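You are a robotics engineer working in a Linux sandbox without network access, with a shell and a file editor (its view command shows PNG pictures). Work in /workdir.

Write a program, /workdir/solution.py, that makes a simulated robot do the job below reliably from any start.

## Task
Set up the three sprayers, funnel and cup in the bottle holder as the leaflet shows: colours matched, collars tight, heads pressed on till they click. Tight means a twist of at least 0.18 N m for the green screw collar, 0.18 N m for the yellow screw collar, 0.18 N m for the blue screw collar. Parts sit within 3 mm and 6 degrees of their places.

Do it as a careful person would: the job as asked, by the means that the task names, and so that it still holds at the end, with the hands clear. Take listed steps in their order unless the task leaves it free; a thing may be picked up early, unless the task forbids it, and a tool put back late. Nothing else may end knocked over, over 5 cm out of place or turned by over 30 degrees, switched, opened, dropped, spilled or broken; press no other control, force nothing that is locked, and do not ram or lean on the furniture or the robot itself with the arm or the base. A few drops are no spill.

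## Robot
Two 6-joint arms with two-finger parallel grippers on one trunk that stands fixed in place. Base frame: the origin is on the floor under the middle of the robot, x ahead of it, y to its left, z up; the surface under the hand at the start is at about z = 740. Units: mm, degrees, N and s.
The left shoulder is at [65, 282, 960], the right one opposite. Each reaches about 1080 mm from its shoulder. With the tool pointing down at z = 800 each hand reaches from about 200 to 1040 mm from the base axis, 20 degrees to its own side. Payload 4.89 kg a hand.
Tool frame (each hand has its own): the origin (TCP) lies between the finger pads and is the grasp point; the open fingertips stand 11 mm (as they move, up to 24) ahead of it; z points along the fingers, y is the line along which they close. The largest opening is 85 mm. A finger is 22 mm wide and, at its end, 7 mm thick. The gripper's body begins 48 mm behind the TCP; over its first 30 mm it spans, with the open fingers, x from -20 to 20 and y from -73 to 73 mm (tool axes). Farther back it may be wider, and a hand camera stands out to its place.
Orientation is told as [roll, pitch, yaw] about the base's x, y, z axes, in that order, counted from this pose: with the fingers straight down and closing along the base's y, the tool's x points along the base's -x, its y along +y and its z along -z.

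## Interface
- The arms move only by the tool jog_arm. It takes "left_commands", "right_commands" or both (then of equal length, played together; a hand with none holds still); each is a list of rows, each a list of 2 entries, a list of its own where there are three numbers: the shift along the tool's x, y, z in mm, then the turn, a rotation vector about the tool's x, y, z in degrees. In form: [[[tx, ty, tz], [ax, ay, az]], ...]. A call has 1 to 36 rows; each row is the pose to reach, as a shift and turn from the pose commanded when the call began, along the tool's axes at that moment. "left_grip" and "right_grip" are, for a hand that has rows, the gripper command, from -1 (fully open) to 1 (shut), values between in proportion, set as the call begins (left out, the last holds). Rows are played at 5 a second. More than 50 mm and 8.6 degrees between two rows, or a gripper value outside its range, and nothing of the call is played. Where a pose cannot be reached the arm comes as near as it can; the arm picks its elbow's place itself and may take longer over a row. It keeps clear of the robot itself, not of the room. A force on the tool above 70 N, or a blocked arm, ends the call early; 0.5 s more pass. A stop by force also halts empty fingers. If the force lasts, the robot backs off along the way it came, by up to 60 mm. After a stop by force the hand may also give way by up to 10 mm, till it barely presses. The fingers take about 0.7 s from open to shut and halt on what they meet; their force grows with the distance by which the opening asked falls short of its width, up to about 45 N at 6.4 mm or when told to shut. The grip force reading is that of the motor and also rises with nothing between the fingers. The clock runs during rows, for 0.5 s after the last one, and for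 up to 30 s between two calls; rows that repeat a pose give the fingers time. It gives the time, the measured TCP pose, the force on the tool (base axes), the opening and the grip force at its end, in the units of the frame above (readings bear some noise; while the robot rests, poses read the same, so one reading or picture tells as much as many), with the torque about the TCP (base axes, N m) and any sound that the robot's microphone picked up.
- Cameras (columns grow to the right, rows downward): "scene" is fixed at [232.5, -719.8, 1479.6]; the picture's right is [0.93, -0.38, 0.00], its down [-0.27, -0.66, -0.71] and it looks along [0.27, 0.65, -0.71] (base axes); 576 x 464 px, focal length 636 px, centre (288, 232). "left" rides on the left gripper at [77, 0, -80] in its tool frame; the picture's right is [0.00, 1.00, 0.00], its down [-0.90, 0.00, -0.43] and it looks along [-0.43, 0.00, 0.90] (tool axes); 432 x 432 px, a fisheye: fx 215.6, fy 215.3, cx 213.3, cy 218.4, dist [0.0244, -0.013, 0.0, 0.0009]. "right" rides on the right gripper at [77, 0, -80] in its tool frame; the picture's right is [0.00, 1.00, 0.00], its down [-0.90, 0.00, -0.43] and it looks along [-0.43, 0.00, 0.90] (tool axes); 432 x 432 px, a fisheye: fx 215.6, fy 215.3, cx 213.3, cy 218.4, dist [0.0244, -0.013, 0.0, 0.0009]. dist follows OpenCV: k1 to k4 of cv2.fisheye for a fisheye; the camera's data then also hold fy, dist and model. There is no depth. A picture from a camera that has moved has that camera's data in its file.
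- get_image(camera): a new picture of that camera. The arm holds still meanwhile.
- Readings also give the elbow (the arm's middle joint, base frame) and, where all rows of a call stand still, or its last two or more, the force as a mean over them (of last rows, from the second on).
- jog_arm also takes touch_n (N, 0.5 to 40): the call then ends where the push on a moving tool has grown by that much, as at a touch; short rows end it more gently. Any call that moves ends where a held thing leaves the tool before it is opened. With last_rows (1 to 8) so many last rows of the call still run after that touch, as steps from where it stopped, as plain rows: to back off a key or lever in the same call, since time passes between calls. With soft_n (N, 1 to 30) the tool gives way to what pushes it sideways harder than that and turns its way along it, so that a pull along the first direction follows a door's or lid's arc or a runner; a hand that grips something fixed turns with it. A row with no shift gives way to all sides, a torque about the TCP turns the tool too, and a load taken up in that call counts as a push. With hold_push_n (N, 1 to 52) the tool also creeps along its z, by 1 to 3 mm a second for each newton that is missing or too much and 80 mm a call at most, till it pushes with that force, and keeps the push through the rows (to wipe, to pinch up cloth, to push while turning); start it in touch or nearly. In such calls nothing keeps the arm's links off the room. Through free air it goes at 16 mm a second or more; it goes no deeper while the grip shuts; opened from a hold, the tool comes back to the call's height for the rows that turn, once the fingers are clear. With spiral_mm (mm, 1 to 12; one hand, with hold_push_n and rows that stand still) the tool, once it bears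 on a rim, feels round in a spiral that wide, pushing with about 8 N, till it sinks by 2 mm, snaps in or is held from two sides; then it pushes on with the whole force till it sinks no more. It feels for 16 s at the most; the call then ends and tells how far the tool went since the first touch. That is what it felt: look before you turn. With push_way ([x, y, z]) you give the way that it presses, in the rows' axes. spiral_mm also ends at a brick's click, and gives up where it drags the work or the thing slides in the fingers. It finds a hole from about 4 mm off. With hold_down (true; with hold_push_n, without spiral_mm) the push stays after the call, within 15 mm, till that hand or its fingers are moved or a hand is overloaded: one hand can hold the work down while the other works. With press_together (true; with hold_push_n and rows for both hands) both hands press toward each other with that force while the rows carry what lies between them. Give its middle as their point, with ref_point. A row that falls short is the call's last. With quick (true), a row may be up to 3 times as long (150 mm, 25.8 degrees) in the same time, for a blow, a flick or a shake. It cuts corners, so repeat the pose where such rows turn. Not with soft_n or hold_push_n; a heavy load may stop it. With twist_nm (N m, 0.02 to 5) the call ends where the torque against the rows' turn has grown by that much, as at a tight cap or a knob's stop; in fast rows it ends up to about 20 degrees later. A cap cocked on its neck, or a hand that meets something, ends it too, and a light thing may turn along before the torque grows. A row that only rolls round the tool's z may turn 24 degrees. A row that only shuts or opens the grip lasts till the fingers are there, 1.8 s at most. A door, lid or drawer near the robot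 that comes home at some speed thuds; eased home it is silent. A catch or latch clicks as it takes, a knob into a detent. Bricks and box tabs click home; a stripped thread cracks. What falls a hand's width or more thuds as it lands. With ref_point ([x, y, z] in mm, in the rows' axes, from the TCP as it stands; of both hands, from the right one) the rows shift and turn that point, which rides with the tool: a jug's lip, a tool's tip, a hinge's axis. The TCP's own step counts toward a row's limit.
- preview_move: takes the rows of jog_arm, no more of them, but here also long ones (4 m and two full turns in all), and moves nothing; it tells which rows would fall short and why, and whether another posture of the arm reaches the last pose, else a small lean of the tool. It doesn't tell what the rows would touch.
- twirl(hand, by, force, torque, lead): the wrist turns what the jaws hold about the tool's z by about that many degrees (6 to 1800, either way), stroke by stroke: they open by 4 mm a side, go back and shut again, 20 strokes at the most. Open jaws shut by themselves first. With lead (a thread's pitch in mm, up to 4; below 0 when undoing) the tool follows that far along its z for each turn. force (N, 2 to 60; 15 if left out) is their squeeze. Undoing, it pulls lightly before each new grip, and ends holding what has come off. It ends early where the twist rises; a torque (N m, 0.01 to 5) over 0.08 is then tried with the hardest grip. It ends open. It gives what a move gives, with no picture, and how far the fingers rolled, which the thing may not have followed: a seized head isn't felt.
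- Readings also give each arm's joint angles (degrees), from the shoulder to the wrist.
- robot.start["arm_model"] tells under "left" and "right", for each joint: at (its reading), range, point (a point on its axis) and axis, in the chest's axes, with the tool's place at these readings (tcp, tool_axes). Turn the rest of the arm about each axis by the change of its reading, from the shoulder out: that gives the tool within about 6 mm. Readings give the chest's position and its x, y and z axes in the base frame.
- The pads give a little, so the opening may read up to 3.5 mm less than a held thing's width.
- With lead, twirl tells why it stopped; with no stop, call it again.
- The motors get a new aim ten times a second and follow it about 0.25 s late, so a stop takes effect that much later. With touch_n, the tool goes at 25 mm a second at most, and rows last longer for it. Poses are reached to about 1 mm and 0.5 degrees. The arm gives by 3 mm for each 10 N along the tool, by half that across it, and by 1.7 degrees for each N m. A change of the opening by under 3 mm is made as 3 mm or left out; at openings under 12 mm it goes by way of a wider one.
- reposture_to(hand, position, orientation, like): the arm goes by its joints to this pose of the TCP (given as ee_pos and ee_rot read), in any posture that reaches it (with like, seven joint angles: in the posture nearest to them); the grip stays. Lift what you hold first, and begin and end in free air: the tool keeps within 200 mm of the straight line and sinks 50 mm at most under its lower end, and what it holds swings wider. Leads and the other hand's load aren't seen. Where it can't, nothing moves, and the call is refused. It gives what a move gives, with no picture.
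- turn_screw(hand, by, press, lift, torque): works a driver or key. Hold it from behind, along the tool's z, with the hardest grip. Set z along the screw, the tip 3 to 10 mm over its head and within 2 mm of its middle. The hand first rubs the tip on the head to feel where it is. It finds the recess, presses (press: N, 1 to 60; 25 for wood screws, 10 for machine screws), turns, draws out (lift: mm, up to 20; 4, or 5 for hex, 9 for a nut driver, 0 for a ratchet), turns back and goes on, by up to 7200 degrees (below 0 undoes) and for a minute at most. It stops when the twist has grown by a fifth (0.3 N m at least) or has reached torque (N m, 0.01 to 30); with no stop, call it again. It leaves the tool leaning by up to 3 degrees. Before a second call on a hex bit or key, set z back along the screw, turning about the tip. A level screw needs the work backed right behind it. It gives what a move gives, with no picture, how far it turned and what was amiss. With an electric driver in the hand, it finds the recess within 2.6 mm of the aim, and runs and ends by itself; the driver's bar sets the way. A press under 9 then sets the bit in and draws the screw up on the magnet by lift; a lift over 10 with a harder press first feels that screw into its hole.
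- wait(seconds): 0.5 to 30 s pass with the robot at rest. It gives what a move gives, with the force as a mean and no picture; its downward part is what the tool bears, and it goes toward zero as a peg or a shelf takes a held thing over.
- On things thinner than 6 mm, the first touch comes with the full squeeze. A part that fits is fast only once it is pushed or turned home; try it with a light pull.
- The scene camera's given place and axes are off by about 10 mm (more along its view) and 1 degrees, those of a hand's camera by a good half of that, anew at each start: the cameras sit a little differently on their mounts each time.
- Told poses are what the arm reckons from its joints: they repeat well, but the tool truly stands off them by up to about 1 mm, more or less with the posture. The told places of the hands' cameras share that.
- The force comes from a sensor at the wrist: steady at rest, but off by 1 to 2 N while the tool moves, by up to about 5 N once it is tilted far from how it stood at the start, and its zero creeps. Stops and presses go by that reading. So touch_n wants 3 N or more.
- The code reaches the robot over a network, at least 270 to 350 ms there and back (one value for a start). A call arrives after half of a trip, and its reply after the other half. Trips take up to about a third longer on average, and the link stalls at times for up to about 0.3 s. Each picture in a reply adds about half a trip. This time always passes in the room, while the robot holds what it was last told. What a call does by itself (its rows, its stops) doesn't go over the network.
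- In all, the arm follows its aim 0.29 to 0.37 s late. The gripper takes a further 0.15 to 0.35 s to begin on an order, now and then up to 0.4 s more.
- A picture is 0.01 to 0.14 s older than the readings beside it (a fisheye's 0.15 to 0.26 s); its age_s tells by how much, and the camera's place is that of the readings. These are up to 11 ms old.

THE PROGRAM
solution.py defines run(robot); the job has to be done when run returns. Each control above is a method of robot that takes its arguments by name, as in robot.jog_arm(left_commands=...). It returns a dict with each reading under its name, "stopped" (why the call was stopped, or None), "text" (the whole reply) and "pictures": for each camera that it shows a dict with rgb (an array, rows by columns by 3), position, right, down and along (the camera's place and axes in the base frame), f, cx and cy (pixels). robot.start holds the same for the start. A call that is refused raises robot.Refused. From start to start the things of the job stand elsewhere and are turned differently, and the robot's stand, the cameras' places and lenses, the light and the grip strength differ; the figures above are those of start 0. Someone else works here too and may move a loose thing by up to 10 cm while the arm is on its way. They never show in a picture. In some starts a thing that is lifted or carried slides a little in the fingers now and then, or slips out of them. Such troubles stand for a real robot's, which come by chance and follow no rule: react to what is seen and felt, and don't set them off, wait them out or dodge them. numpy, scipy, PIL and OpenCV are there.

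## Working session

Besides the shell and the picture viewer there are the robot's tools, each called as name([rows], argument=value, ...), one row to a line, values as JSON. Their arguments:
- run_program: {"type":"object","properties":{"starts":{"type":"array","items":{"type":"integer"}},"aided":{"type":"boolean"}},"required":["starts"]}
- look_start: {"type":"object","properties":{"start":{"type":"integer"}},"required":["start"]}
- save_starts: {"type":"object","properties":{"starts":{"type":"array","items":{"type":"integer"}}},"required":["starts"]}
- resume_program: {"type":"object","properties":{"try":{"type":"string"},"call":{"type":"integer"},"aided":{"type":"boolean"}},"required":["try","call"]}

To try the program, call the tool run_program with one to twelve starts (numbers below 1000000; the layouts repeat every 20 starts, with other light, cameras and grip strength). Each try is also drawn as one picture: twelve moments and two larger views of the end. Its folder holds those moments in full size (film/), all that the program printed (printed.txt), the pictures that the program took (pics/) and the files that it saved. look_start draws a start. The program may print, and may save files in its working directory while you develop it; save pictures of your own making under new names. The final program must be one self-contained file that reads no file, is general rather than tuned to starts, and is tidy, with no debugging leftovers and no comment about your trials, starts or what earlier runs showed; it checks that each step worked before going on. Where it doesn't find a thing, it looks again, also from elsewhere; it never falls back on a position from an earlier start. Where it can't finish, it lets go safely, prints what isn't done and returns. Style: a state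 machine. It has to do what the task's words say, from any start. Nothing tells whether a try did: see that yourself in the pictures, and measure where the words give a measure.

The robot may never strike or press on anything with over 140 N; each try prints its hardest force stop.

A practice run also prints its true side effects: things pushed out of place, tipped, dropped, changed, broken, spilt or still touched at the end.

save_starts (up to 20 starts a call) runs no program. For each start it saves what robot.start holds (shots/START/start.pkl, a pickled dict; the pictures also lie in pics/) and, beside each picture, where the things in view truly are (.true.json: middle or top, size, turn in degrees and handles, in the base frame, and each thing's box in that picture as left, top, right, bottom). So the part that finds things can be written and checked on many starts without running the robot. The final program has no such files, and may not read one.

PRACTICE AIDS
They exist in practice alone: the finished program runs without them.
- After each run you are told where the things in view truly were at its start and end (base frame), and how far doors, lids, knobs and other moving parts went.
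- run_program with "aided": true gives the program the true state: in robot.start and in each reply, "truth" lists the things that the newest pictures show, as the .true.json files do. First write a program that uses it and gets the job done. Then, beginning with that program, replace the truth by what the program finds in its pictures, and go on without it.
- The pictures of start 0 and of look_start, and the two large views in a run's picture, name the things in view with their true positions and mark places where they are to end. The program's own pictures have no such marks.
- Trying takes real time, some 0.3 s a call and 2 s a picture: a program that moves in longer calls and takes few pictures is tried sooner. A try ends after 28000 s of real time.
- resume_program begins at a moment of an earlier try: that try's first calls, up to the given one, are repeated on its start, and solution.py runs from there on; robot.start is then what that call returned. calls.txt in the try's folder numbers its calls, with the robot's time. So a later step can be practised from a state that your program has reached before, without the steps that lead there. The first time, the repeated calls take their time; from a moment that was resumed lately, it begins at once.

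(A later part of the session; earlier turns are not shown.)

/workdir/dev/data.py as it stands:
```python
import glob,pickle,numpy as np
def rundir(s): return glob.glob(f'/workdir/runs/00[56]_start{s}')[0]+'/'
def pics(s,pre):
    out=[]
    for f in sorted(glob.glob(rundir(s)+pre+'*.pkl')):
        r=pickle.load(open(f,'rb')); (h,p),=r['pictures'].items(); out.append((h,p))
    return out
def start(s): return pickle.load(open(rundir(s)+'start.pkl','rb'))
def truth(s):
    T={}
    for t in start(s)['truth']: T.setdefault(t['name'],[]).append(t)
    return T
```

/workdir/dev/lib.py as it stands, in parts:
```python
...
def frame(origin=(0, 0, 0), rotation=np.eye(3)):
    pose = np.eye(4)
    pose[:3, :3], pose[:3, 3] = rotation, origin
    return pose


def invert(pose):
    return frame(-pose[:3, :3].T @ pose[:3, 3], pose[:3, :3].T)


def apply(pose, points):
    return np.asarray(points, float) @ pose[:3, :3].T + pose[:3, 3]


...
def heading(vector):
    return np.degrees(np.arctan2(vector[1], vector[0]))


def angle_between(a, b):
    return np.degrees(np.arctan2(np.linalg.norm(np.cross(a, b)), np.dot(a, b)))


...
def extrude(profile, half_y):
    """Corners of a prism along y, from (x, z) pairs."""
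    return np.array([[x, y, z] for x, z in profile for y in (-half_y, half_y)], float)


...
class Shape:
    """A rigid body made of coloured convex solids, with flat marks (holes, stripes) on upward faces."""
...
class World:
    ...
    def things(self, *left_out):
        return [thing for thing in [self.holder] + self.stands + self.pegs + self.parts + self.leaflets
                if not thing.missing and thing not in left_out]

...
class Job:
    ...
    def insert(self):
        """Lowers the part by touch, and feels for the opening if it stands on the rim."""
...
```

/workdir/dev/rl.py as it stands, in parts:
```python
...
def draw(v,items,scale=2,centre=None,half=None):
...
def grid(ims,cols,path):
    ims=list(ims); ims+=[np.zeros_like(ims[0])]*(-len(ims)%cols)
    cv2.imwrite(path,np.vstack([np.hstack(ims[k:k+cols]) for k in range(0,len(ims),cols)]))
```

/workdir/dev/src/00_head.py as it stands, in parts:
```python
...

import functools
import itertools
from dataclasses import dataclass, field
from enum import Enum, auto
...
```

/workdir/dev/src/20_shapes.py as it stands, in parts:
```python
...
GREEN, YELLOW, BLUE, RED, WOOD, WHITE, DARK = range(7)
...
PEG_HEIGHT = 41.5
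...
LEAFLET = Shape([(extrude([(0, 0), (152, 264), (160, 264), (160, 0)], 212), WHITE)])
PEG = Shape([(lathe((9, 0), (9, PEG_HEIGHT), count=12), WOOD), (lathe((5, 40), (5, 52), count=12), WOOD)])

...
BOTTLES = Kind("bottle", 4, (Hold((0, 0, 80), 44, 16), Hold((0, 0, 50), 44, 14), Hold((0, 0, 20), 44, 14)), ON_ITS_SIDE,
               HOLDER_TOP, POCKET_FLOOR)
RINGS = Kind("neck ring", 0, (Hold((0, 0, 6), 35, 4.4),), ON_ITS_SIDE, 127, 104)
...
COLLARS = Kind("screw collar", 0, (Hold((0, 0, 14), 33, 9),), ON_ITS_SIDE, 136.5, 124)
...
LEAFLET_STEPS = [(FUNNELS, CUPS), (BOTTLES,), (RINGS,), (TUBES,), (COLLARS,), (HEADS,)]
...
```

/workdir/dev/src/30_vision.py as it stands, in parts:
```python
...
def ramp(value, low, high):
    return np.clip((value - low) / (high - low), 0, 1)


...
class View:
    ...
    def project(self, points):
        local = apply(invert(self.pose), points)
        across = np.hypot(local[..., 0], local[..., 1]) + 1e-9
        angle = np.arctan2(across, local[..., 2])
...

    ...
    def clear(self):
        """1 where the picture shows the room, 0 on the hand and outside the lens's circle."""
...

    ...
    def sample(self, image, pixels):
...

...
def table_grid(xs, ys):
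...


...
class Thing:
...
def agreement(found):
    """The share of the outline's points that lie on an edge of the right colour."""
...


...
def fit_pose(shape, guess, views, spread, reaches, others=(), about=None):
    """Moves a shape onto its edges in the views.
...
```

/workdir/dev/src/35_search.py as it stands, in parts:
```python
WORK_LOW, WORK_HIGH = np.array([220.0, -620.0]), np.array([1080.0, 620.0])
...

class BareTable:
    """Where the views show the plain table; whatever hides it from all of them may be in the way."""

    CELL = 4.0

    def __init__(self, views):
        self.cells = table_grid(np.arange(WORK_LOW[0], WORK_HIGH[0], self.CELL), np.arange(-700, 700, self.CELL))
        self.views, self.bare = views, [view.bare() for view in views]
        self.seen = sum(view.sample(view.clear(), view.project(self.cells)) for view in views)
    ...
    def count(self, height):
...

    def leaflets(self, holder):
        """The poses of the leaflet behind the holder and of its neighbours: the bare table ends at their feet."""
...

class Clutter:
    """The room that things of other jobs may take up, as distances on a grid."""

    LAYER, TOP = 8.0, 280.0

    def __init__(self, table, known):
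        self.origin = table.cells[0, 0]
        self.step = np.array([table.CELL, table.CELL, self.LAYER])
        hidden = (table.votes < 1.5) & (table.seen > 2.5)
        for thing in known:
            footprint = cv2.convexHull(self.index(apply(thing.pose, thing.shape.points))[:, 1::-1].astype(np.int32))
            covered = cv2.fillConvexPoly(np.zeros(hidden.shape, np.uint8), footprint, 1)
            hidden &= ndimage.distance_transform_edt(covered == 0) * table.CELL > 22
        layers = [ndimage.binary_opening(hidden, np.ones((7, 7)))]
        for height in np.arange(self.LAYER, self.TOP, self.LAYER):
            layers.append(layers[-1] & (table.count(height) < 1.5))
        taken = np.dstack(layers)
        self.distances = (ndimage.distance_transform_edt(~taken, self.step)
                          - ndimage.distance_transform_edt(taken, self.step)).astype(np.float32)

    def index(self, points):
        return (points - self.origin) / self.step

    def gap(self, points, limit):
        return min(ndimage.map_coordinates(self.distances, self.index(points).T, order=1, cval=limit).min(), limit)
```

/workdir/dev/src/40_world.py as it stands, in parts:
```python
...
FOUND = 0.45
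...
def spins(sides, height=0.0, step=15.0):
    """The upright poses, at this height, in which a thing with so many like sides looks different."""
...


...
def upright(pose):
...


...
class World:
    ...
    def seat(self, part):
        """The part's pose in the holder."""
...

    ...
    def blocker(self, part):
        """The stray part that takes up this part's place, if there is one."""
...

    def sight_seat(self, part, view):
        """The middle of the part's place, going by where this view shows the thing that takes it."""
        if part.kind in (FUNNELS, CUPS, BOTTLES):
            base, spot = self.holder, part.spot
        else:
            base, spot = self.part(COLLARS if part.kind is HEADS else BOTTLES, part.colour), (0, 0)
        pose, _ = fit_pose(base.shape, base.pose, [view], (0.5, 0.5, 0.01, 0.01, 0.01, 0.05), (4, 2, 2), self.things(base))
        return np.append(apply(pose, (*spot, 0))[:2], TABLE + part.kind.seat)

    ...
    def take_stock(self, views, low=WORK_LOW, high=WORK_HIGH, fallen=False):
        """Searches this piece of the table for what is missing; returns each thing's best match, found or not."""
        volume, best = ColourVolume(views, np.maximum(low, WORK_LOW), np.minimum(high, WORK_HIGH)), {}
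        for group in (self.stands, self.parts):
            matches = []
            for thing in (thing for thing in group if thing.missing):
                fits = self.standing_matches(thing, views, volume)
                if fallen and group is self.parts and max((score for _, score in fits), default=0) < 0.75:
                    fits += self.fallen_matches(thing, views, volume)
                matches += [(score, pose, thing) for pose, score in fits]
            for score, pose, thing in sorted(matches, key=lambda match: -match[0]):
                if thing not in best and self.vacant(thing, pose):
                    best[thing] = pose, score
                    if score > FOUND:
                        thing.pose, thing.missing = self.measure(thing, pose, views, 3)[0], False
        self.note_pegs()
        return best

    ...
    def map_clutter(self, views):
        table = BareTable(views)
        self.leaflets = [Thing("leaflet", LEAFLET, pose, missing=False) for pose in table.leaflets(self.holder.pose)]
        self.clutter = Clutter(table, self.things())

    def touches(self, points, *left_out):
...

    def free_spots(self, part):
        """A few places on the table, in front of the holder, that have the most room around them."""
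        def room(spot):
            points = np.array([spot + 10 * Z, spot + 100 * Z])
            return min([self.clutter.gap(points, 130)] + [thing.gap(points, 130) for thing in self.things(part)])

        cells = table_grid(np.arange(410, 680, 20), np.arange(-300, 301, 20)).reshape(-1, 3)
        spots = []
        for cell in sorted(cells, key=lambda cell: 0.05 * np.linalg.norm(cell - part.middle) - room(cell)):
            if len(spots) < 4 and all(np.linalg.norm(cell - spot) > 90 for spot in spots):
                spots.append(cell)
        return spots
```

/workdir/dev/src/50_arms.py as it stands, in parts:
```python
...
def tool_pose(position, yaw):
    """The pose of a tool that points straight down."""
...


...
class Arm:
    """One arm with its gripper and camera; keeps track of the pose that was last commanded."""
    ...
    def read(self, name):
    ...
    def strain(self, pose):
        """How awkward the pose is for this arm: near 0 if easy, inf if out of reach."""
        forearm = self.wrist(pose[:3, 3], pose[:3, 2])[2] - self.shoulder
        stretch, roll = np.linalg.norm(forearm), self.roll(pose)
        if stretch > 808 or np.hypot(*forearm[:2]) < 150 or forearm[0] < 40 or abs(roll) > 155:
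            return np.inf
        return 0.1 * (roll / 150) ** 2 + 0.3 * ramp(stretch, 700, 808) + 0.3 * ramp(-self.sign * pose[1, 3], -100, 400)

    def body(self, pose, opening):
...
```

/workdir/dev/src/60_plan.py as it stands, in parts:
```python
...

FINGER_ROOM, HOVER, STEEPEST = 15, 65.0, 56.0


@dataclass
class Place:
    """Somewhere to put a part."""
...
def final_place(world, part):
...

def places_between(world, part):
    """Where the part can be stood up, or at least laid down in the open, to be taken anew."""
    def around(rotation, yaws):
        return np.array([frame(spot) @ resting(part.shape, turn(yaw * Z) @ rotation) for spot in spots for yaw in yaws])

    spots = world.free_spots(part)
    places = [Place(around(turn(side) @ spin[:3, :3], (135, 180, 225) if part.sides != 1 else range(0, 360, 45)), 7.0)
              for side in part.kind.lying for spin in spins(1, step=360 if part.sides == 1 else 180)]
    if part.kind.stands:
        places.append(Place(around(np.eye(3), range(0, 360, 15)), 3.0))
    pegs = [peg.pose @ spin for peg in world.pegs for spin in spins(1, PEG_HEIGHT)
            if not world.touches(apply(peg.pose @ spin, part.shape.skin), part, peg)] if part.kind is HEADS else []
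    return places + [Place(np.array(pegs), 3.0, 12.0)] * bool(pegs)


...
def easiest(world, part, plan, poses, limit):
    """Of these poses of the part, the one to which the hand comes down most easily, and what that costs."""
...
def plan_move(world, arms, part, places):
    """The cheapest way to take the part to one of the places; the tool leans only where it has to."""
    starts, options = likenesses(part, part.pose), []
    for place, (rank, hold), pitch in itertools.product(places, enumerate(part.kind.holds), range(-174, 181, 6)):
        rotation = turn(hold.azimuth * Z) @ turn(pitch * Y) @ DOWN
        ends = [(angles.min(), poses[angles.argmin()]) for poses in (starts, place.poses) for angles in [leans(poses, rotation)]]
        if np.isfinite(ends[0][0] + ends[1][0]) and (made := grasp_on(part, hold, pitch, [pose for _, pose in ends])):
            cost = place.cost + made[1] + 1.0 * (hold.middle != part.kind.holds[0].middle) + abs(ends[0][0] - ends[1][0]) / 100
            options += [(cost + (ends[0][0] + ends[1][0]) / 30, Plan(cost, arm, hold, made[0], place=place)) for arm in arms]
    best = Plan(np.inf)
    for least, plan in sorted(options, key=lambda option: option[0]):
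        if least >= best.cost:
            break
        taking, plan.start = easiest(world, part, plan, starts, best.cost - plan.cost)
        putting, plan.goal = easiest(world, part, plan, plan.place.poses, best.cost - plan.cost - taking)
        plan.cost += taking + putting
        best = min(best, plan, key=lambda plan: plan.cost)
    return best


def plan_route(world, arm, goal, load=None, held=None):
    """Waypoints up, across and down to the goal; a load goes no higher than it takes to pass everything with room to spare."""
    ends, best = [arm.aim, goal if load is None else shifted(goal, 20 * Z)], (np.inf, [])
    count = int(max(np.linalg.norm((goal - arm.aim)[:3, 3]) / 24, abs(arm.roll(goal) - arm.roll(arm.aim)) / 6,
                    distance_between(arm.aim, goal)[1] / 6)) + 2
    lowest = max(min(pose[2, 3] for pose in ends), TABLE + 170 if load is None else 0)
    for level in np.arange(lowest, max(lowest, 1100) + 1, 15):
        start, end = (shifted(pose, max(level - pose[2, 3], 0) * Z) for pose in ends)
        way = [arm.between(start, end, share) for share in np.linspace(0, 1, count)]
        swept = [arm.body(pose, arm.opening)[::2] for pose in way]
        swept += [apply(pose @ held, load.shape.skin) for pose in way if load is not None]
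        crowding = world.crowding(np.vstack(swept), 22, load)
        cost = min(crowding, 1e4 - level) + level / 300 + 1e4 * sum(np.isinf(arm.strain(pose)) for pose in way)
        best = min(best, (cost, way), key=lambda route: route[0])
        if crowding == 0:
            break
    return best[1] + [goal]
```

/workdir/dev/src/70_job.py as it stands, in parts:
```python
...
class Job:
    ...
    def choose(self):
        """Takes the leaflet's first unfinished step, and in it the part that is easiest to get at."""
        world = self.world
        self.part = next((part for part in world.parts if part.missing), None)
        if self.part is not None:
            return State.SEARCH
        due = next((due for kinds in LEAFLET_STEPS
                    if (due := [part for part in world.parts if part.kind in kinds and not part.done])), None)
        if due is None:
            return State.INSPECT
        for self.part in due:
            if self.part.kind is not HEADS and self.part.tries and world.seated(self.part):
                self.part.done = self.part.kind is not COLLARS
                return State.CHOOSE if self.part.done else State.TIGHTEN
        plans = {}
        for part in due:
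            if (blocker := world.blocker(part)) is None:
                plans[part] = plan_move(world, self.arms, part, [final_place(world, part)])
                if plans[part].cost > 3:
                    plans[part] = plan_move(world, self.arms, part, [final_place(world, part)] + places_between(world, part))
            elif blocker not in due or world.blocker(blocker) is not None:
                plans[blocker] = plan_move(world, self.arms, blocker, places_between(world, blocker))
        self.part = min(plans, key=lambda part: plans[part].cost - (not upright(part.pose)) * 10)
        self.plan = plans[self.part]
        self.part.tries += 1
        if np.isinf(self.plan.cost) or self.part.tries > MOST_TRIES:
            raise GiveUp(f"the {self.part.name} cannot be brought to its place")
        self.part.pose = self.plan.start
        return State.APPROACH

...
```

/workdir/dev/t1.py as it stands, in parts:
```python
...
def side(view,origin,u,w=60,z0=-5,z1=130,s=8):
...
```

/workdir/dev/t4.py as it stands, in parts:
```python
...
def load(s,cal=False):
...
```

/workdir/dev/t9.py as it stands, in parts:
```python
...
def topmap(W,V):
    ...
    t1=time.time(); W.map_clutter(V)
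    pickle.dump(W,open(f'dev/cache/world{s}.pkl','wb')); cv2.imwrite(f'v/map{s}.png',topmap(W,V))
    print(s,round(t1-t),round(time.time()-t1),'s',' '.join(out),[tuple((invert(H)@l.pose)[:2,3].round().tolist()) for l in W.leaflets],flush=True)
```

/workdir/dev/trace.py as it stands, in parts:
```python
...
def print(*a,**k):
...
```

View /workdir/v/a.png

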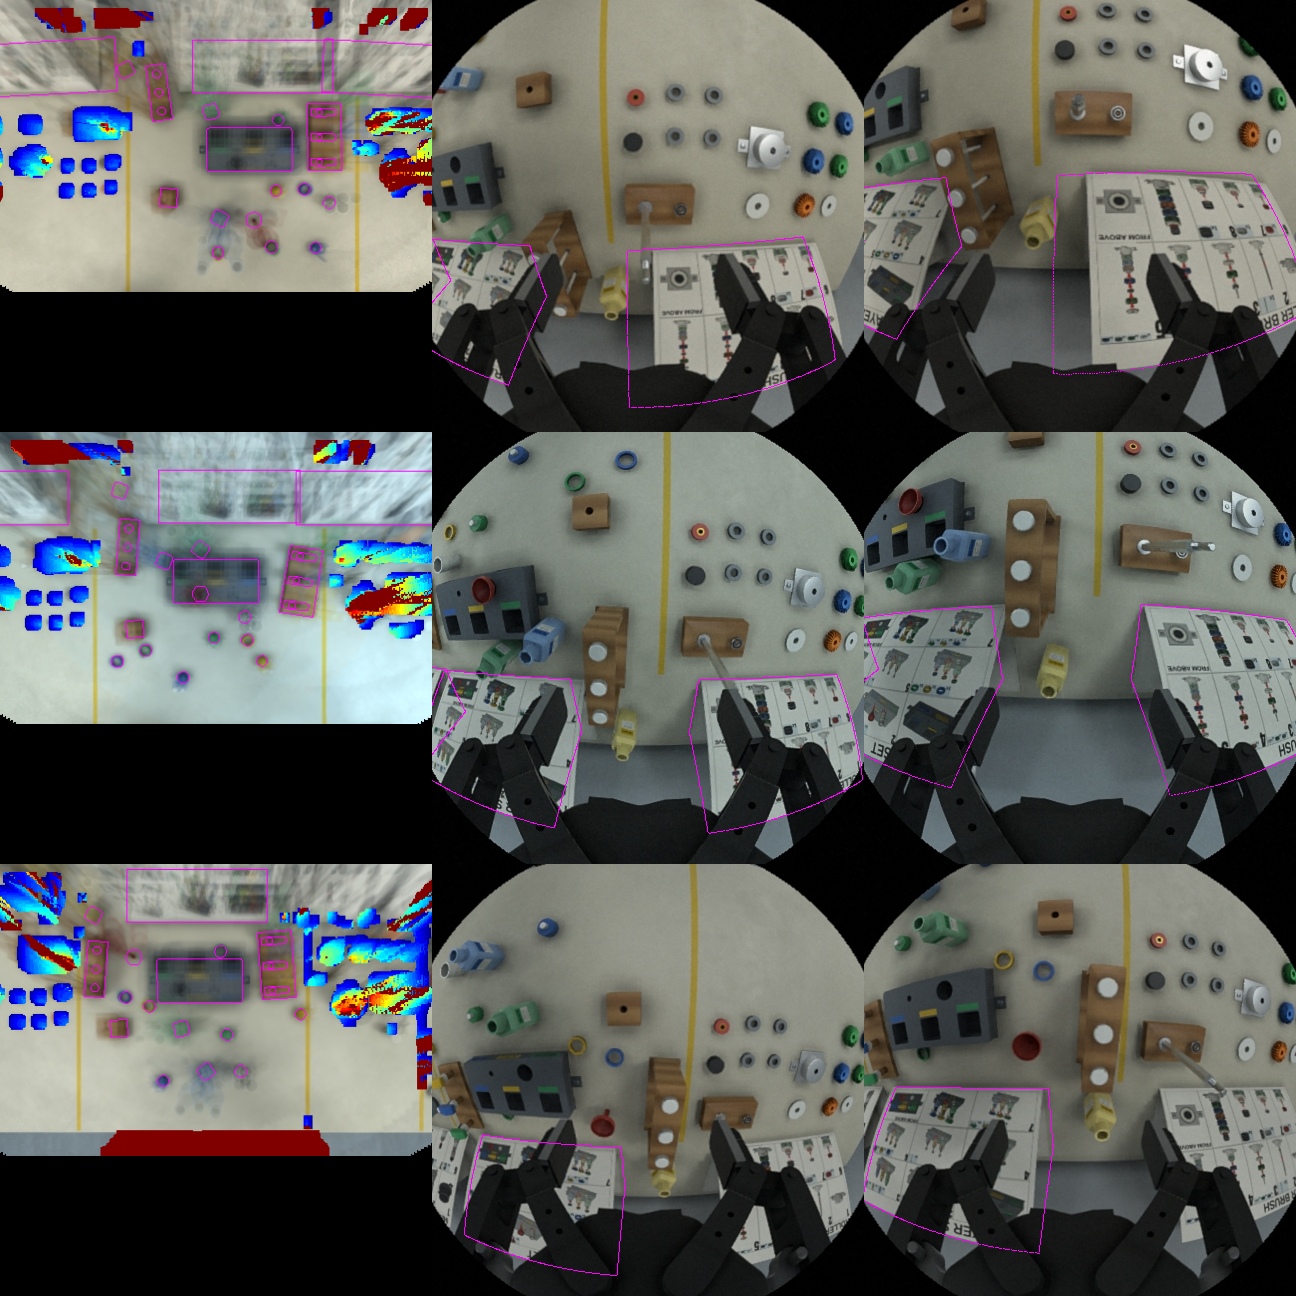

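```bash
cd /workdir && python - <<'EOF'
import sys; sys.path.insert(0,'dev')
import data
s=data.start(20)
for j in s['arm_model']['left']['joints'] if isinstance(s['arm_model']['left'],dict) and 'joints' in s['arm_model']['left'] else s['arm_model']['left']: print(j)
print(s['text'][:1500])
EOF
cat > dev/t16.py <<'EOF'
from t4 import *
SHEET=Shape([(extrude([(0,0),(152,264),(154,263),(2,0)],212),WHITE)])
for s in map(int,sys.argv[1:]):
    cams,SV,CV,H=load(s,True); V=SV+CV; W=pickle.load(open(f'dev/cache/world{s}.pkl','rb')); out=[]; t=time.time()
    for y0 in (0,645,-645):
        fits=[]
        for dy in (-40,-20,0,20,40):
            g=H@frame((170,y0+dy,0)); vs=sorted(V,key=lambda v:np.linalg.norm(v.eye-apply(g,(50,0,100))))[:6]
            p,f=fit_pose(SHEET,g,vs,(20,20,.01,.01,.01,3),(10,6,3,2),W.things(*W.leaflets))
            fits.append((agreement(f),p))
        fits.sort(key=lambda f:-f[0]); out.append(' '.join('%.2f(%.0f,%.0f,%.0f)'%(q,*(invert(H)@p)[:2,3],heading(p[:3,0])) for q,p in fits[:2]))
    print(s,round(time.time()-t),' | '.join(out),flush=True)
EOF
(OMP_NUM_THREADS=1 python dev/t16.py 20 21 22 23 24 25 26 27 28 29 > v/a.txt &  OMP_NUM_THREADS=1 python dev/t16.py 30 31 32 33 34 35 36 37 38 39 > v/b.txt; wait; cat v/a.txt v/b.txt)
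```

```text
at
range
point
axis
slides
tcp
tool_axes
time: 0.0
left_ee_pos: [684.2, 355.0, 1037.7]
left_ee_rot: [0.0, 0.0, 0.0]
left_contact_force: [0.0, 0.0, 0.0]
left_torque: [0.0, 0.0, 0.0]
left_opening: 85.2
left_gripper_force: 0.1
left_joint angles: [-6.4, 17.8, 0.0, 84.6, 102.5, 90.0, -6.4]
left_elbow: [189.9, 428.0, 1365.1]
right_ee_pos: [605.7, -262.0, 1071.6]
right_ee_rot: [0.0, 0.0, 0.0]
right_contact_force: [0.0, 0.0, 0.0]
right_torque: [0.0, 0.0, 0.0]
right_opening: 85.2
right_gripper_force: 0.0
right_joint angles: [2.5, 8.9, 0.0, 90.8, 99.8, 90.0, 2.5]
right_elbow: [125.1, -409.9, 1380.1]
chest position: [-0.1, -0.0, 960.0]
chest axes: [[1.0, 0.0, 0.0], [0.0, 1.0, 0.0], [0.0, 0.0, 1.0]]
20 1 0.95(175,0,0) 0.81(175,-21,0) | 0.74(174,664,-0) 0.72(174,664,-0) | 0.42(174,-645,0) 0.36(173,-609,0)
21 1 0.94(175,0,-0) 0.80(175,-23,-0) | 0.71(173,664,0) 0.71(173,664,-0) | 0.38(173,-610,0) 0.36(173,-646,0)
22 1 0.92(167,-9,-1) 0.92(167,-8,-1) | 0.74(174,664,-0) 0.74(173,664,-0) | 0.42(174,-645,-0) 0.37(174,-610,-0)
23 1 0.93(175,0,-0) 0.76(175,17,-0) | 0.72(173,664,-0) 0.72(173,663,-0) | 0.38(175,-646,0) 0.34(174,-609,0)
24 1 0.83(175,1,-0) 0.78(175,-37,-0) | 0.81(174,665,-0) 0.80(174,665,-0) | 0.47(174,-644,-0) 0.42(174,-624,-0)
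25 1 0.86(177,-2,0) 0.70(177,-3,0) | 0.80(174,666,-0) 0.79(174,666,-0) | 0.39(175,-644,0) 0.39(175,-608,0)
26 1 0.79(175,-0,0) 0.67(176,5,0) | 0.80(175,667,-0) 0.79(175,668,-0) | 0.42(175,-609,-0) 0.38(175,-645,-0)
27 1 0.88(176,0,0) 0.75(176,-14,0) | 0.82(173,666,-0) 0.80(173,665,-0) | 0.39(174,-645,0) 0.38(174,-608,0)
28 1 0.82(169,34,-1) 0.79(169,32,-1) | 0.68(174,672,-0) 0.64(174,669,0) | 0.40(174,-644,-0) 0.40(174,-608,0)
29 1 0.44(161,0,-0) 0.28(164,19,-1) | 0.77(173,662,0) 0.49(173,647,0) | 0.49(174,-611,0) 0.48(174,-623,0)
30 1 0.92(163,-2,-1) 0.71(164,11,-1) | 0.72(173,664,-0) 0.72(173,664,-0) | 0.42(175,-645,0) 0.40(174,-623,-0)
31 1 0.79(175,2,-0) 0.78(176,-23,-0) | 0.79(173,664,-0) 0.78(173,663,-0) | 0.40(173,-646,-0) 0.38(173,-609,-0)
32 1 0.88(174,-6,-1) 0.85(174,-7,-1) | 0.69(174,663,0) 0.69(174,663,0) | 0.38(174,-611,0) 0.37(174,-624,0)
33 1 0.83(174,6,0) 0.82(174,7,0) | 0.74(173,663,0) 0.45(173,609,0) | 0.48(174,-614,0) 0.45(174,-627,0)
34 1 0.83(174,-1,0) 0.65(175,39,-0) | 0.80(174,662,0) 0.78(174,662,0) | 0.51(174,-611,0) 0.48(174,-647,0)
35 1 0.86(167,-23,2) 0.81(167,-18,2) | 0.79(173,663,0) 0.46(173,649,-0) | 0.41(174,-647,0) 0.40(174,-610,0)
36 1 0.81(163,-9,-3) 0.80(163,-4,-3) | 0.74(173,666,0) 0.73(173,666,0) | 0.42(175,-610,0) 0.40(175,-645,-0)
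37 1 0.23(168,-56,4) 0.19(163,36,3) | 0.80(174,664,-0) 0.80(174,664,-0) | 0.37(175,-610,-0) 0.36(175,-645,-0)
38 1 0.95(171,-10,2) 0.84(171,-21,2) | 0.78(173,664,-0) 0.49(174,689,-0) | 0.48(175,-645,0) 0.43(176,-694,0)
39 1 0.94(175,1,-0) 0.84(175,12,-0) | 0.79(173,664,0) 0.78(173,663,0) | 0.40(173,-646,0) 0.32(173,-609,0)
```

```bash
cd /workdir && python - <<'EOF'
import sys; sys.path.insert(0,'dev')
import data
s=data.start(20)
print(s['arm_model']['left']['range'])
EOF
cat > dev/t16.py <<'EOF'
from t4 import *
from rl import draw,grid
SHEET=Shape([(extrude([(0,0),(152,264),(154,263),(2,0)],212),WHITE)])
ims=[]
for s in map(int,sys.argv[1:]):
    cams,SV,CV,H=load(s,True); V=SV+CV; W=pickle.load(open(f'dev/cache/world{s}.pkl','rb')); out=[]; t=time.time()
    for y0 in (0,):
        fits=[]
        for x in (130,145,160,175,190):
          for dy in (-50,-25,0,25,50):
            g=H@frame((x,y0+dy,0)); vs=sorted(V,key=lambda v:np.linalg.norm(v.eye-apply(g,(50,0,100))))[:8]
            p,f=fit_pose(SHEET,g,vs,(20,20,.01,.01,.01,3),(10,6,3,2),W.things(*W.leaflets))
            fits.append((agreement(f),p))
        fits.sort(key=lambda f:-f[0]); out.append(' '.join('%.2f(%.0f,%.0f,%.0f)'%(q,*(invert(H)@p)[:2,3],heading(p[:3,0])) for q,p in fits[:5]))
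        ims+=[draw(v,[(SHEET,fits[0][1])],1) for v in (SV[4],SV[10],CV[1])]
    print(s,round(time.time()-t),' | '.join(out),flush=True)
grid(ims,3,'v/a.png')
EOF
OMP_NUM_THREADS=1 python dev/t16.py 29 37 28
```

```text
[[-170.0, 170.0], [-95.0, 112.0], [0.0, 0.0], [2.0, 164.0], [-66.0, 273.0], [-170.0, 170.0], [-175.0, 175.0]]
29 2 0.87(157,-1,1) 0.86(157,-2,1) 0.75(157,2,1) 0.66(156,42,1) 0.66(157,23,1)
37 3 0.88(148,13,-3) 0.84(149,13,-3) 0.72(147,13,-3) 0.71(145,-46,-3) 0.71(145,-46,-4)
28 2 0.78(169,33,-1) 0.75(169,35,-1) 0.72(169,33,-1) 0.64(168,-26,-1) 0.63(169,-27,-1)
```

View /workdir/v/a.png

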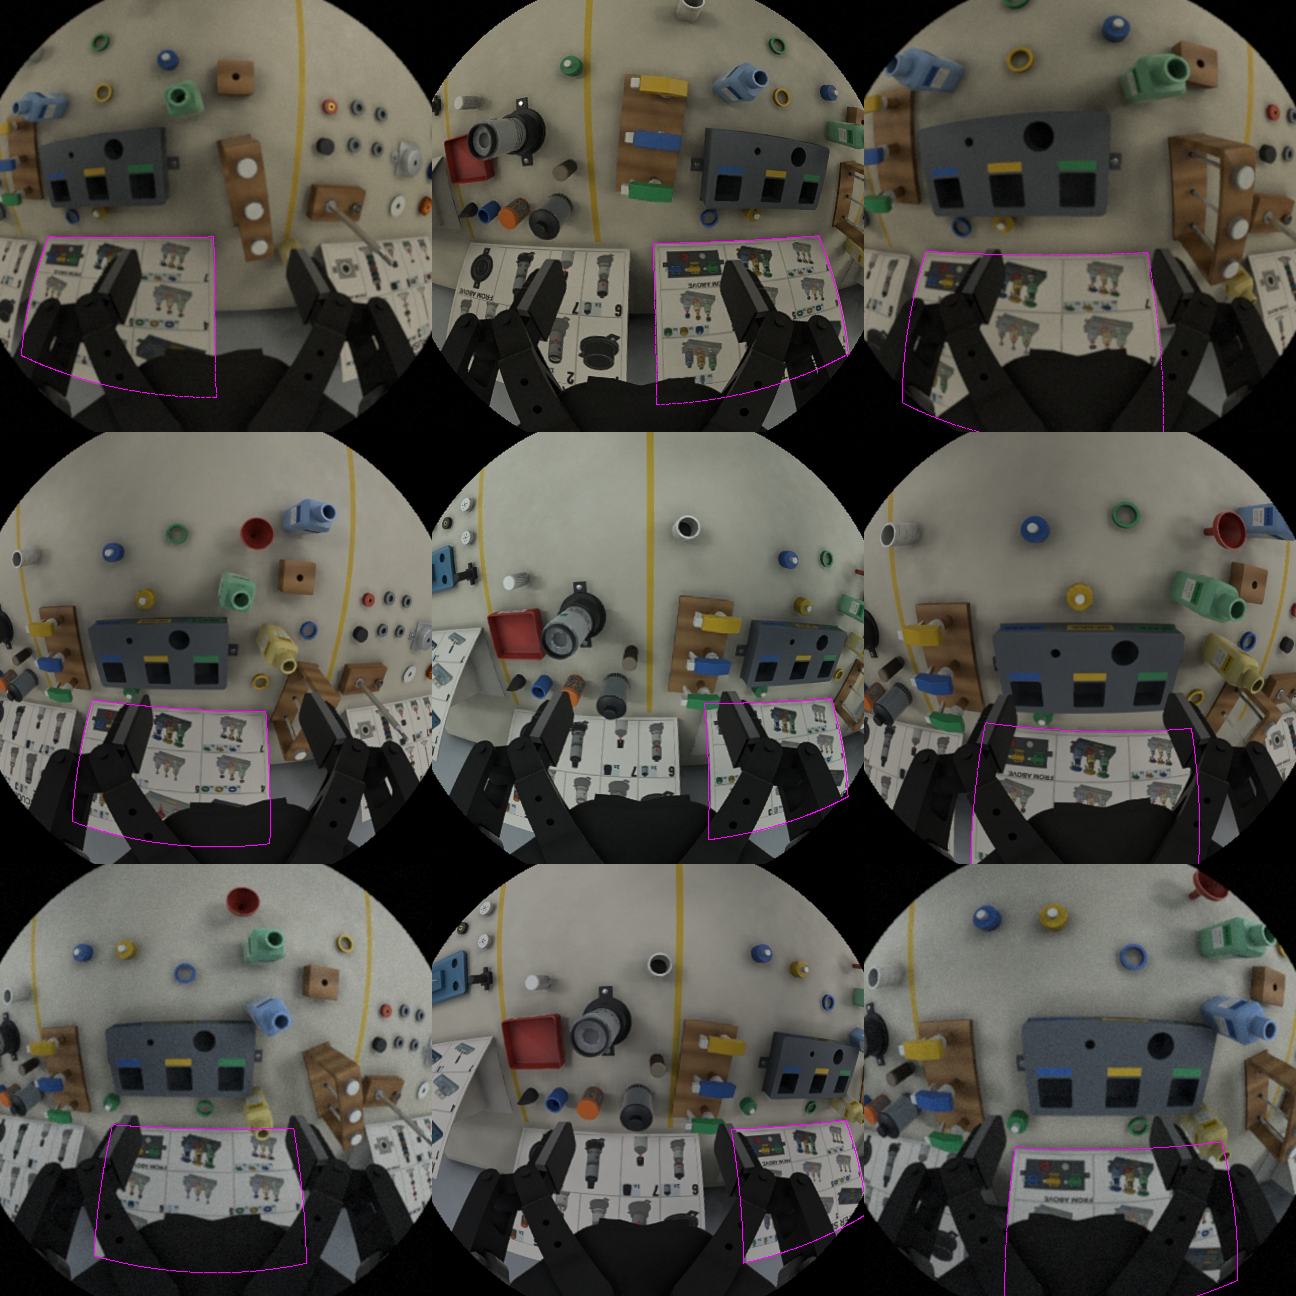

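```bash
cd /workdir && python - <<'EOF'
import re
def sub(f,a,b,n=1):
    s=open(f).read(); assert s.count(a)>=1,(f,a); open(f,'w').write(s.replace(a,b) if n==0 else s.replace(a,b,n))
sub('dev/src/00_head.py','import functools\n','import copy\nimport functools\n')
sub('dev/src/00_head.py','dataclass, field','dataclass, field, replace')
sub('dev/src/20_shapes.py','PEG = Shape','SHEET = Shape([(extrude([(0, 0), (152, 264), (154, 263), (2, 0)], 212), WHITE)])\nPEG = Shape')
s=open('dev/src/35_search.py').read()
i=s.index('class BareTable:')
s=s[:i]+'''class Clutter:
    """The room that things of other jobs may take up, as distances on a grid.

    Whatever hides the plain table from all the views may be in the way.
    """

    CELL, LAYER, TOP = 4.0, 8.0, 280.0

    def __init__(self, views, known):
        cells = table_grid(np.arange(WORK_LOW[0], WORK_HIGH[0], self.CELL), np.arange(-700, 700, self.CELL))
        self.origin, self.step = cells[0, 0], np.array([self.CELL, self.CELL, self.LAYER])
        bares = [view.bare() for view in views]

        def seen_through(height):
            return sum(view.sample(bare, view.project(cells + height * Z)) for view, bare in zip(views, bares)) >= 1.5

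        bare, seen = seen_through(0), sum(view.sample(view.clear(), view.project(cells)) for view in views) > 2.5
        on_table = ndimage.binary_erosion(bare.sum(axis=1) > 20, iterations=8)
        hidden = seen & ~bare & on_table[:, None]
        for thing in known:
            footprint = cv2.convexHull(self.index(apply(thing.pose, thing.shape.points))[:, 1::-1].astype(np.int32))
            covered = cv2.fillConvexPoly(np.zeros(hidden.shape, np.uint8), footprint, 1)
            hidden &= ndimage.distance_transform_edt(covered == 0) * self.CELL > 22
        layers = [ndimage.binary_opening(hidden, np.ones((7, 7)))]
        for height in np.arange(self.LAYER, self.TOP, self.LAYER):
            layers.append(layers[-1] & ~seen_through(height))
        taken = np.dstack(layers)
        self.distances = (ndimage.distance_transform_edt(~taken, self.step)
                          - ndimage.distance_transform_edt(taken, self.step)).astype(np.float32)

    def index(self, points):
        return (points - self.origin) / self.step

    def gap(self, points, limit):
        return min(ndimage.map_coordinates(self.distances, self.index(points).T, order=1, cval=limit).min(), limit)
'''
open('dev/src/35_search.py','w').write(s)
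sub('dev/src/40_world.py','''        table = BareTable(views)
        self.leaflets = [Thing("leaflet", LEAFLET, pose, missing=False) for pose in table.leaflets(self.holder.pose)]
        self.clutter = Clutter(table, self.things())
''','''        """Finds the leaflet behind the holder and those of the neighbours, then whatever else is in the way."""
        for sideways in (np.arange(-50, 51, 25), np.arange(550, 751, 25), -np.arange(550, 751, 25)):
            guesses = [self.holder.pose @ frame((x, y, 0)) for x in range(130, 210, 15) for y in sideways]
            near = sorted(views, key=lambda view: np.linalg.norm(view.eye - guesses[len(guesses) // 2][:3, 3]))[:8]
            fits = [fit_pose(SHEET, guess, near, (20, 20, 0.01, 0.01, 0.01, 3), (10, 6, 3, 2), self.things())
                    for guess in guesses]
            pose, found = max(fits, key=lambda fit: agreement(fit[1]))
            if agreement(found) > 0.25:
                self.leaflets.append(Thing("leaflet", LEAFLET, pose, missing=False))
        self.clutter = Clutter(views, self.things())
''')
sub('dev/src/40_world.py','''                    if score > FOUND:
''','''                    if score > FOUND or score > 0.3 and group is self.stands:
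''')
sub('dev/src/40_world.py','''    def sight_seat(''','''    def ahead(self, part):
        """The world as it will be if this part is the last of its step to go in."""
        step = next(index for index, kinds in enumerate(LEAFLET_STEPS) if part.kind in kinds)
        world = copy.copy(self)
        world.parts = [replace(other, pose=self.seat(other))
                       if other is not part and any(other.kind in kinds for kinds in LEAFLET_STEPS[:step + 1]) else other
                       for other in self.parts]
        return world

    def sight_seat(''')
sub('dev/src/40_world.py','def free_spots(self, part):\n        """A few places on the table, in front of the holder, that have the most room around them."""',
 'def free_spots(self, part, handy):\n        """A few handy places on the table, in front of the holder, that have the most room around them."""')
sub('dev/src/40_world.py','for cell in sorted(cells, key','for cell in sorted(filter(handy, cells), key')
sub('dev/src/50_arms.py','abs(roll) > 155','abs(roll) > 165')
sub('dev/src/50_arms.py','''        return 0.1 * (roll / 150) ** 2 + 0.3 * ramp(stretch, 700, 808) + 0.3 * ramp(-self.sign * pose[1, 3], -100, 400)
''','''        return (0.1 * (roll / 150) ** 2 + 0.3 * ramp(abs(roll), 145, 165) + 0.3 * ramp(stretch, 700, 808)
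                + 0.3 * ramp(-self.sign * pose[1, 3], -100, 400))

    def reaches(self, point):
        """Whether the hand can come straight down on this point."""
        return np.isfinite(self.strain(tool_pose(point + 140 * Z, 0)))
''')
sub('dev/src/60_plan.py','def places_between(world, part):','def places_between(world, arms, part):')
sub('dev/src/60_plan.py','''    spots = world.free_spots(part)
''','''    def handy(point):
        return any(arm.reaches(point) and arm.reaches(world.seat(part)[:3, 3]) for arm in arms)

    spots = world.free_spots(part, handy)
''')
sub('dev/src/60_plan.py','''    pegs = [peg.pose @ spin for peg in world.pegs for spin in spins(1, PEG_HEIGHT)
''','''    pegs = [peg.pose @ spin for peg in world.pegs if handy(peg.middle) for spin in spins(1, PEG_HEIGHT)
''')
sub('dev/src/60_plan.py','''        putting, plan.goal = easiest(world, part, plan, plan.place.poses, best.cost - plan.cost - taking)
        plan.cost += taking + putting
        best = min(best, plan, key=lambda plan: plan.cost)
''','''        if np.isfinite(taking):
            putting, plan.goal = easiest(world, part, plan, plan.place.poses, best.cost - plan.cost - taking)
            plan.cost += taking + putting
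            best = min(best, plan, key=lambda plan: plan.cost)
''')
s=open('dev/src/60_plan.py').read()
i=s.index('def plan_route')
s=s[:i]+'''def plan_next(world, arms, due):
    """Of the parts that are due, the one to move next, and how; or another one that has to get out of the way first."""
    def direct(world, part):
        return plan_move(world, arms, part, [final_place(world, part)])

    def aside(part):
        return plan_move(world, arms, part, places_between(world, arms, part))

    for part in world.parts if due[0].kind is BOTTLES else ():
        if part.kind in (RINGS, COLLARS) and not part.tries and direct(world.ahead(part), part).cost > AWKWARD:
            if np.isfinite((plan := aside(part)).cost):
                return part, plan
    plans = {}
    for part in due:
        if (blocker := world.blocker(part)) is None:
            plans[part] = direct(world, part)
            if plans[part].cost > DETOUR:
                plans[part] = min(plans[part], aside(part), key=lambda plan: plan.cost)
        elif blocker not in due or world.blocker(blocker) is not None:
            plans[blocker] = aside(blocker)
    return min(plans.items(), key=lambda item: item[1].cost - 10 * (not upright(item[0].pose)))


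'''+s[i:]
s=s.replace('FINGER_ROOM, HOVER, STEEPEST = 15, 65.0, 56.0\n','FINGER_ROOM, HOVER, STEEPEST = 15, 65.0, 56.0\nAWKWARD, DETOUR = 2.5, 4.0  # the cost of a move that is better avoided, and that of setting a part down on the way\n')
s=s.replace('range(0, 360, 45)), 7.0)','range(0, 360, 45)), 2 * DETOUR)').replace('range(0, 360, 15)), 3.0))','range(0, 360, 15)), DETOUR))').replace('Place(np.array(pegs), 3.0, 12.0)','Place(np.array(pegs), DETOUR, 12.0)')
open('dev/src/60_plan.py','w').write(s)
s=open('dev/src/70_job.py').read()
i=s.index('        plans = {}\n'); j=s.index('        self.part.tries += 1\n        if np.isinf(self.plan.cost)')
s=s[:i]+'        self.part, self.plan = plan_next(world, self.arms, due)\n'+s[j:]
open('dev/src/70_job.py','w').write(s)
EOF
bash dev/build.sh trace; cat dev/geo.py | head -5
cat > dev/t13.py <<'EOF'
from t4 import *
from rl import Dummy
from t9 import topmap
arms=[Arm(Dummy,'left'),Arm(Dummy,'right')]
for s in map(int,sys.argv[1:]):
    t=time.time(); cams,SV,CV,H=load(s,True); V=SV+CV
    W=World(); W.holder.pose=H; W.holder.missing=False
    best=W.take_stock(V); W.map_clutter(V); pickle.dump(W,open(f'dev/cache/world{s}.pkl','wb')); cv2.imwrite(f'v/map{s}.png',topmap(W,V))
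    print(s,round(time.time()-t),'s',' '.join('%.0f'%(100*best.get(t,(0,0))[1])+('(%s MISSING)'%t.name if t.missing else '') for t in W.stands+W.parts),[tuple((invert(H)@l.pose)[:2,3].round().tolist()) for l in W.leaflets])
    t=time.time(); out=[]
    W.parts=[p for p in W.parts if not p.missing]
    for kinds in LEAFLET_STEPS:
        while due:=[p for p in W.parts if p.kind in kinds and not p.done]:
            p,pl=plan_next(W,arms,due); p.tries+=1
            out.append('%s %.1f%s'%(p.kind.name[:4] if p.kind.name[:4] not in('neck','scre','spra','dip ') else p.kind.name.split()[1][:4],pl.cost,'' if pl.arm is None else pl.arm.side[0]+(' L%d'%angle_between(pl.grasp[:3,2],-Z) if angle_between(pl.grasp[:3,2],-Z)>1 else '')+(' H%d'%p.kind.holds.index(pl.hold) if pl.hold.middle!=p.kind.holds[0].middle else '')+('' if pl.place.final else ' STAGE')))
            p.done=pl.arm is None or pl.place.final or p.tries>4; p.pose=W.seat(p) if p.done else pl.goal
    print('   ',round(time.time()-t),'s',', '.join(out),flush=True)
EOF
(OMP_NUM_THREADS=1 python dev/t13.py 20 21 22 23 24 25 26 27 28 29 > v/a.txt 2>&1 &  OMP_NUM_THREADS=1 python dev/t13.py 30 31 32 33 34 35 36 37 38 39 > v/b.txt 2>&1; wait; cat v/a.txt v/b.txt)
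```

```text
import sys,glob; sys.path.insert(0,'/workdir/dev')
from lib import *
import lib,pickle
from mont import mont
np.set_printoptions(precision=2,suppress=True,linewidth=160)
20 37 s 89 74 71 93 56 82 92 91 93 88 88 78 72 68 90 86 94 87 85 92 [(175.0, 0.0), (174.0, 664.0), (174.0, -552.0)]
    6 s funn 0.0r, cup 0.1r, bott 0.0l, bott 0.1r, bott 0.1l, ring 0.1l, ring 0.5l, ring 0.8l L6, tube 0.0l, tube 0.1l, tube 0.2l, coll 0.1r, coll 0.1l, coll 0.2l, head 0.1r, head 0.1r, head 0.3r
21 39 s 89 81 66 88 90 84 81 91 91 83 88 81 71 70 97 91 95 85 85 91 [(175.0, 0.0), (173.0, 664.0), (177.0, -722.0)]
    6 s funn 0.1l, cup 0.1r, bott 0.1l, bott 0.2l, bott 8.8l L36, ring 0.0l, ring 0.1r, ring 0.2l, tube 0.0l, tube 0.1l, tube 0.3l, coll 0.1r, coll 0.1l, coll 0.1r, head 0.1r, head 0.1r, head 0.3r
22 36 s 89 58 69 96 85 80 89 87 91 82 89 79 78 65 94 87 91 85 81 90 [(167.0, -8.0), (173.0, 664.0), (174.0, -552.0)]
    5 s funn 0.1l, cup 0.1r, bott 0.1l, bott 0.2l, bott 0.2l, ring 0.1l, ring 0.1l, ring 0.1r, tube 0.0l, tube 0.1l, tube 0.2l, coll 0.0r, coll 0.1l, coll 0.6r, head 0.1r, head 0.1r, head 1.2r L12
23 36 s 91 75 73 94 79 81 80 88 87 85 84 75 71 63 96 92 90 85 82 88 [(176.0, -0.0), (173.0, 664.0), (175.0, -552.0)]
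    3 s funn 0.1l, cup 0.1r, bott 0.1l, bott 0.2l, bott 0.2l, ring 0.0l, ring 0.1l, ring 0.2r, tube 0.0l, tube 0.1l, tube 0.2l, coll 0.1r, coll 0.1l, coll 0.2r, head 0.1r, head 0.1r, head 0.9r L6
24 39 s 90 59 68 94 76 81 88 87 81 85 95 72 69 62 95 92 96 88 78 86 [(175.0, 1.0), (174.0, 665.0), (174.0, -550.0)]
    5 s cup 0.0l, funn 0.1l, bott 0.0l, bott 0.1l, bott 0.2l, ring 0.0l, ring 0.0l, ring 0.0r, tube 0.0l, tube 0.0l, tube 0.1l, coll 0.0l, coll 0.1l, coll 0.1l, head 0.1r, head 0.2l, head 0.4r
25 41 s 90 52 57 93 54 80 89 87 81 66 92 80 77 75 94 87 95 93 92 95 [(177.0, -1.0), (174.0, 667.0), (175.0, -552.0)]
    7 s funn 0.0l, cup 0.2l, bott 0.0l, bott 0.2l, bott 0.2l, ring 0.1l, ring 0.3l, ring 0.3l, tube 0.1l, tube 0.3l, tube 0.3l, coll 0.1l, coll 0.3r, coll 0.8l L6, head 0.4r, head 0.6l, head 3.3l L36
26 40 s 85 57 60 91 86 74 84 88 91 80 93 74 69 64 95 80 95 86 80 88 [(177.0, -1.0), (175.0, 666.0), (175.0, -551.0)]
    7 s funn 0.1l, cup 0.1l, ring 4.3r STAGE, bott 0.0l, bott 0.2r, bott 3.3l L6, ring 0.2l, ring 0.2l, ring 0.3l, tube 0.1l, tube 0.3l, tube 0.4l, coll 0.1l, coll 0.4l, coll 0.4r, head 0.3r, head 0.7l, head 4.2r STAGE, head 0.6l
27 36 s 82 62 54 95 54 74 85 87 81 87 88 61 58 56 92 94 95 91 72 82 [(176.0, -0.0), (174.0, 666.0), (174.0, -552.0)]
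    4 s funn 0.1l, cup 0.1r, bott 0.0l, bott 0.0l, bott 0.4l, ring 0.0l, ring 0.1r, ring 0.2l, tube 0.0l, tube 0.4l, tube 0.8l L6, coll 0.1l, coll 0.1r, coll 0.1l, head 0.2r, head 0.4r, head 1.9r L18
28 40 s 86 58 56 96 61 83 81 81 90 73 94 79 73 63 89 90 95 64 88 91 [(170.0, 35.0), (174.0, 671.0), (174.0, -552.0)]
    4 s funn 0.1l, cup 0.1r, bott 0.0l, bott 0.0l, bott 0.2l, ring 0.0l, ring 0.1l, ring 0.2r, tube 0.0l, tube 0.1l, tube 0.2l, coll 0.1r, coll 0.1l, coll 0.8l L6, head 0.2r, head 0.3r, head 1.4r L12
29 33 s 82 64 52 92 66 83 36(yellow bottle MISSING) 80 88 85 94 79 70 61 90 78 93 90 83 91 [(157.0, -2.0), (174.0, 662.0), (174.0, -623.0)]
    6 s cup 0.0r, funn 0.1r, bott 0.0r, bott 0.1l, ring 0.0r, ring 0.1r, ring 0.1r, tube 0.1l, tube 0.3l, tube 0.3r, coll 0.1r, coll 0.1r, coll 2.2r L24, head 0.1r, head 0.1r, head 0.1r
30 37 s 89 70 59 91 73 83 86 87 93 66 93 79 68 63 96 89 86 89 84 87 [(163.0, -2.0), (173.0, 664.0), (175.0, -553.0)]
    9 s funn 0.1l, cup 0.1r, bott 0.0l, bott 0.2r, bott 0.6l L6, ring 0.0r, ring 0.1l, ring 0.1l, tube 0.0l, tube 0.1l, tube 0.2l, coll 0.1l, coll 0.3l, coll 1.3r, head 0.1r, head 0.1r, head 1.1r L6
31 37 s 89 39 64 97 72 78 86 79 76 84 91 81 70 55 92 90 88 83 83 90 [(176.0, -0.0), (174.0, 664.0), (173.0, -552.0)]
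    6 s funn 0.0r, cup 0.1r, bott 0.1l, bott 0.2l, bott 0.2l, ring 0.0l, ring 0.1l, ring 0.2l, tube 0.0l, tube 0.1l, tube 0.2l, coll 0.1r, coll 0.2r, coll 1.2r, head 0.1r, head 0.1r, head 0.3r
32 36 s 84 70 63 73 95 86 86 89 94 83 94 72 71 66 97 93 96 81 84 90 [(174.0, -6.0), (174.0, 663.0), (174.0, -552.0)]
    4 s funn 0.0r, cup 0.1r, bott 0.1l, bott 0.3l, bott 0.4l, ring 0.1r, ring 0.1r, ring 0.3l, tube 0.1l, tube 0.3l, tube 0.9l L6, coll 0.1r, coll 0.2r, coll 0.3r, head 0.1r, head 0.2r, head 0.3r
33 36 s 89 57 60 93 83 79 94 85 85 88 90 71 69 60 90 87 94 88 88 87 [(174.0, 7.0), (172.0, 663.0), (177.0, -722.0)]
    3 s cup 0.0r, funn 0.1r, bott 0.0r, bott 0.1r, bott 0.2l, ring 0.0r, ring 0.1r, ring 0.3r, tube 0.1l, tube 0.3l, tube 0.4r, coll 0.0r, coll 0.1r, coll 0.2r, head 0.1r, head 0.1r, head 0.2r
34 47 s 92 64 60 97 65 75 67 89 87 67 92 81 80 76 86 93 92 89 90 87 [(175.0, -1.0), (174.0, 662.0), (174.0, -619.0)]
    6 s funn 0.0r, cup 0.0r, coll 4.0r STAGE, bott 0.1r, bott 0.2l, bott 0.4l, ring 0.0r, ring 0.1r, ring 0.1r, tube 0.2l, tube 0.3l, tube 1.1l L6, coll 0.0r, coll 0.0r, coll 0.1r, head 0.1r, head 0.1r, head 0.1r
35 41 s 89 72 57 96 95 86 76 88 93 84 97 74 69 57 88 88 96 86 84 90 [(167.0, -23.0), (173.0, 664.0), (176.0, -723.0)]
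    4 s funn 0.1r, cup 0.1r, bott 0.1l, bott 0.1l, bott 0.6l, ring 0.1r, ring 0.1r, ring 0.2r, tube 0.0l, tube 0.2l, tube 0.4l, coll 0.0r, coll 0.0r, coll 0.1r, head 0.1r, head 0.1r, head 0.2r
36 41 s 87 47 60 97 47 79 94 86 91 85 92 79 76 60 91 91 94 88 73 87 [(164.0, -5.0), (174.0, 666.0), (175.0, -552.0)]
    4 s funn 0.1l, cup 0.1r, bott 0.1l, bott 0.2r, bott 0.3l, ring 0.0l, ring 0.1l, ring 0.2l, tube 0.0l, tube 0.1l, tube 0.3l, coll 0.0l, coll 0.1l, coll 0.1r, head 0.2r, head 0.4r, head 1.4r L12
37 37 s 86 57 45 91 49 79 91 67 93 89 87 77 65 59 94 93 94 93 84 92 [(149.0, 13.0), (174.0, 665.0), (175.0, -553.0)]
    6 s cup 0.1r, funn 0.1l, coll 4.2r STAGE, bott 0.1l, bott 0.2l, bott 0.3r, ring 0.1l, ring 0.3l, ring 0.8l L6, tube 0.4l, tube 0.7l L6, tube 0.9l L6, coll 0.1r, coll 0.3r, coll 0.4l, head 0.2r, head 0.4r, head 1.4r L12
38 39 s 87 69 68 95 83 86 84 90 80 80 94 81 79 70 92 92 95 86 83 91 [(171.0, -10.0), (174.0, 665.0), (175.0, -645.0)]
    3 s funn 0.1l, cup 0.1r, bott 0.0l, bott 0.1r, bott 0.3l, ring 0.0r, ring 0.1l, ring 0.2r, tube 0.0l, tube 0.1l, tube 0.2l, coll 0.0r, coll 0.1l, coll 0.2l, head 0.1r, head 0.1r, head 0.4r
39 35 s 60 59 67 85 78 85 83 89 74 79 87 77 75 74 93 93 91 87 82 88 [(175.0, 0.0), (173.0, 664.0), (174.0, -550.0)]
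    3 s funn 0.1l, cup 0.1r, bott 0.1l, bott 0.1l, bott 0.2l, ring 0.0l, ring 0.1r, ring 0.2l, tube 0.0l, tube 0.1l, tube 0.2l, coll 0.1l, coll 0.1r, coll 0.2l, head 0.2r, head 0.4r, head 0.5r L6
```

```bash
cd /workdir && cat > dev/t15.py <<'EOF'
from t4 import *
from t9 import topmap
from rl import grid,draw
ims=[]
for s in map(int,sys.argv[1:]):
    cams,SV,CV,H=load(s,True); W=pickle.load(open(f'dev/cache/world{s}.pkl','rb'))
    m=topmap(W,SV+CV); m=cv2.resize(m,(432,432*m.shape[0]//m.shape[1])); m=cv2.copyMakeBorder(m,0,432-m.shape[0],0,0,cv2.BORDER_CONSTANT)
    ims+=[m]+[draw(SV[k],[(SHEET,l.pose) for l in W.leaflets],1) for k in (7,8)]
grid(ims,3,'v/a.png')
EOF
python dev/t15.py 21 26
```

```text
(no output)
```

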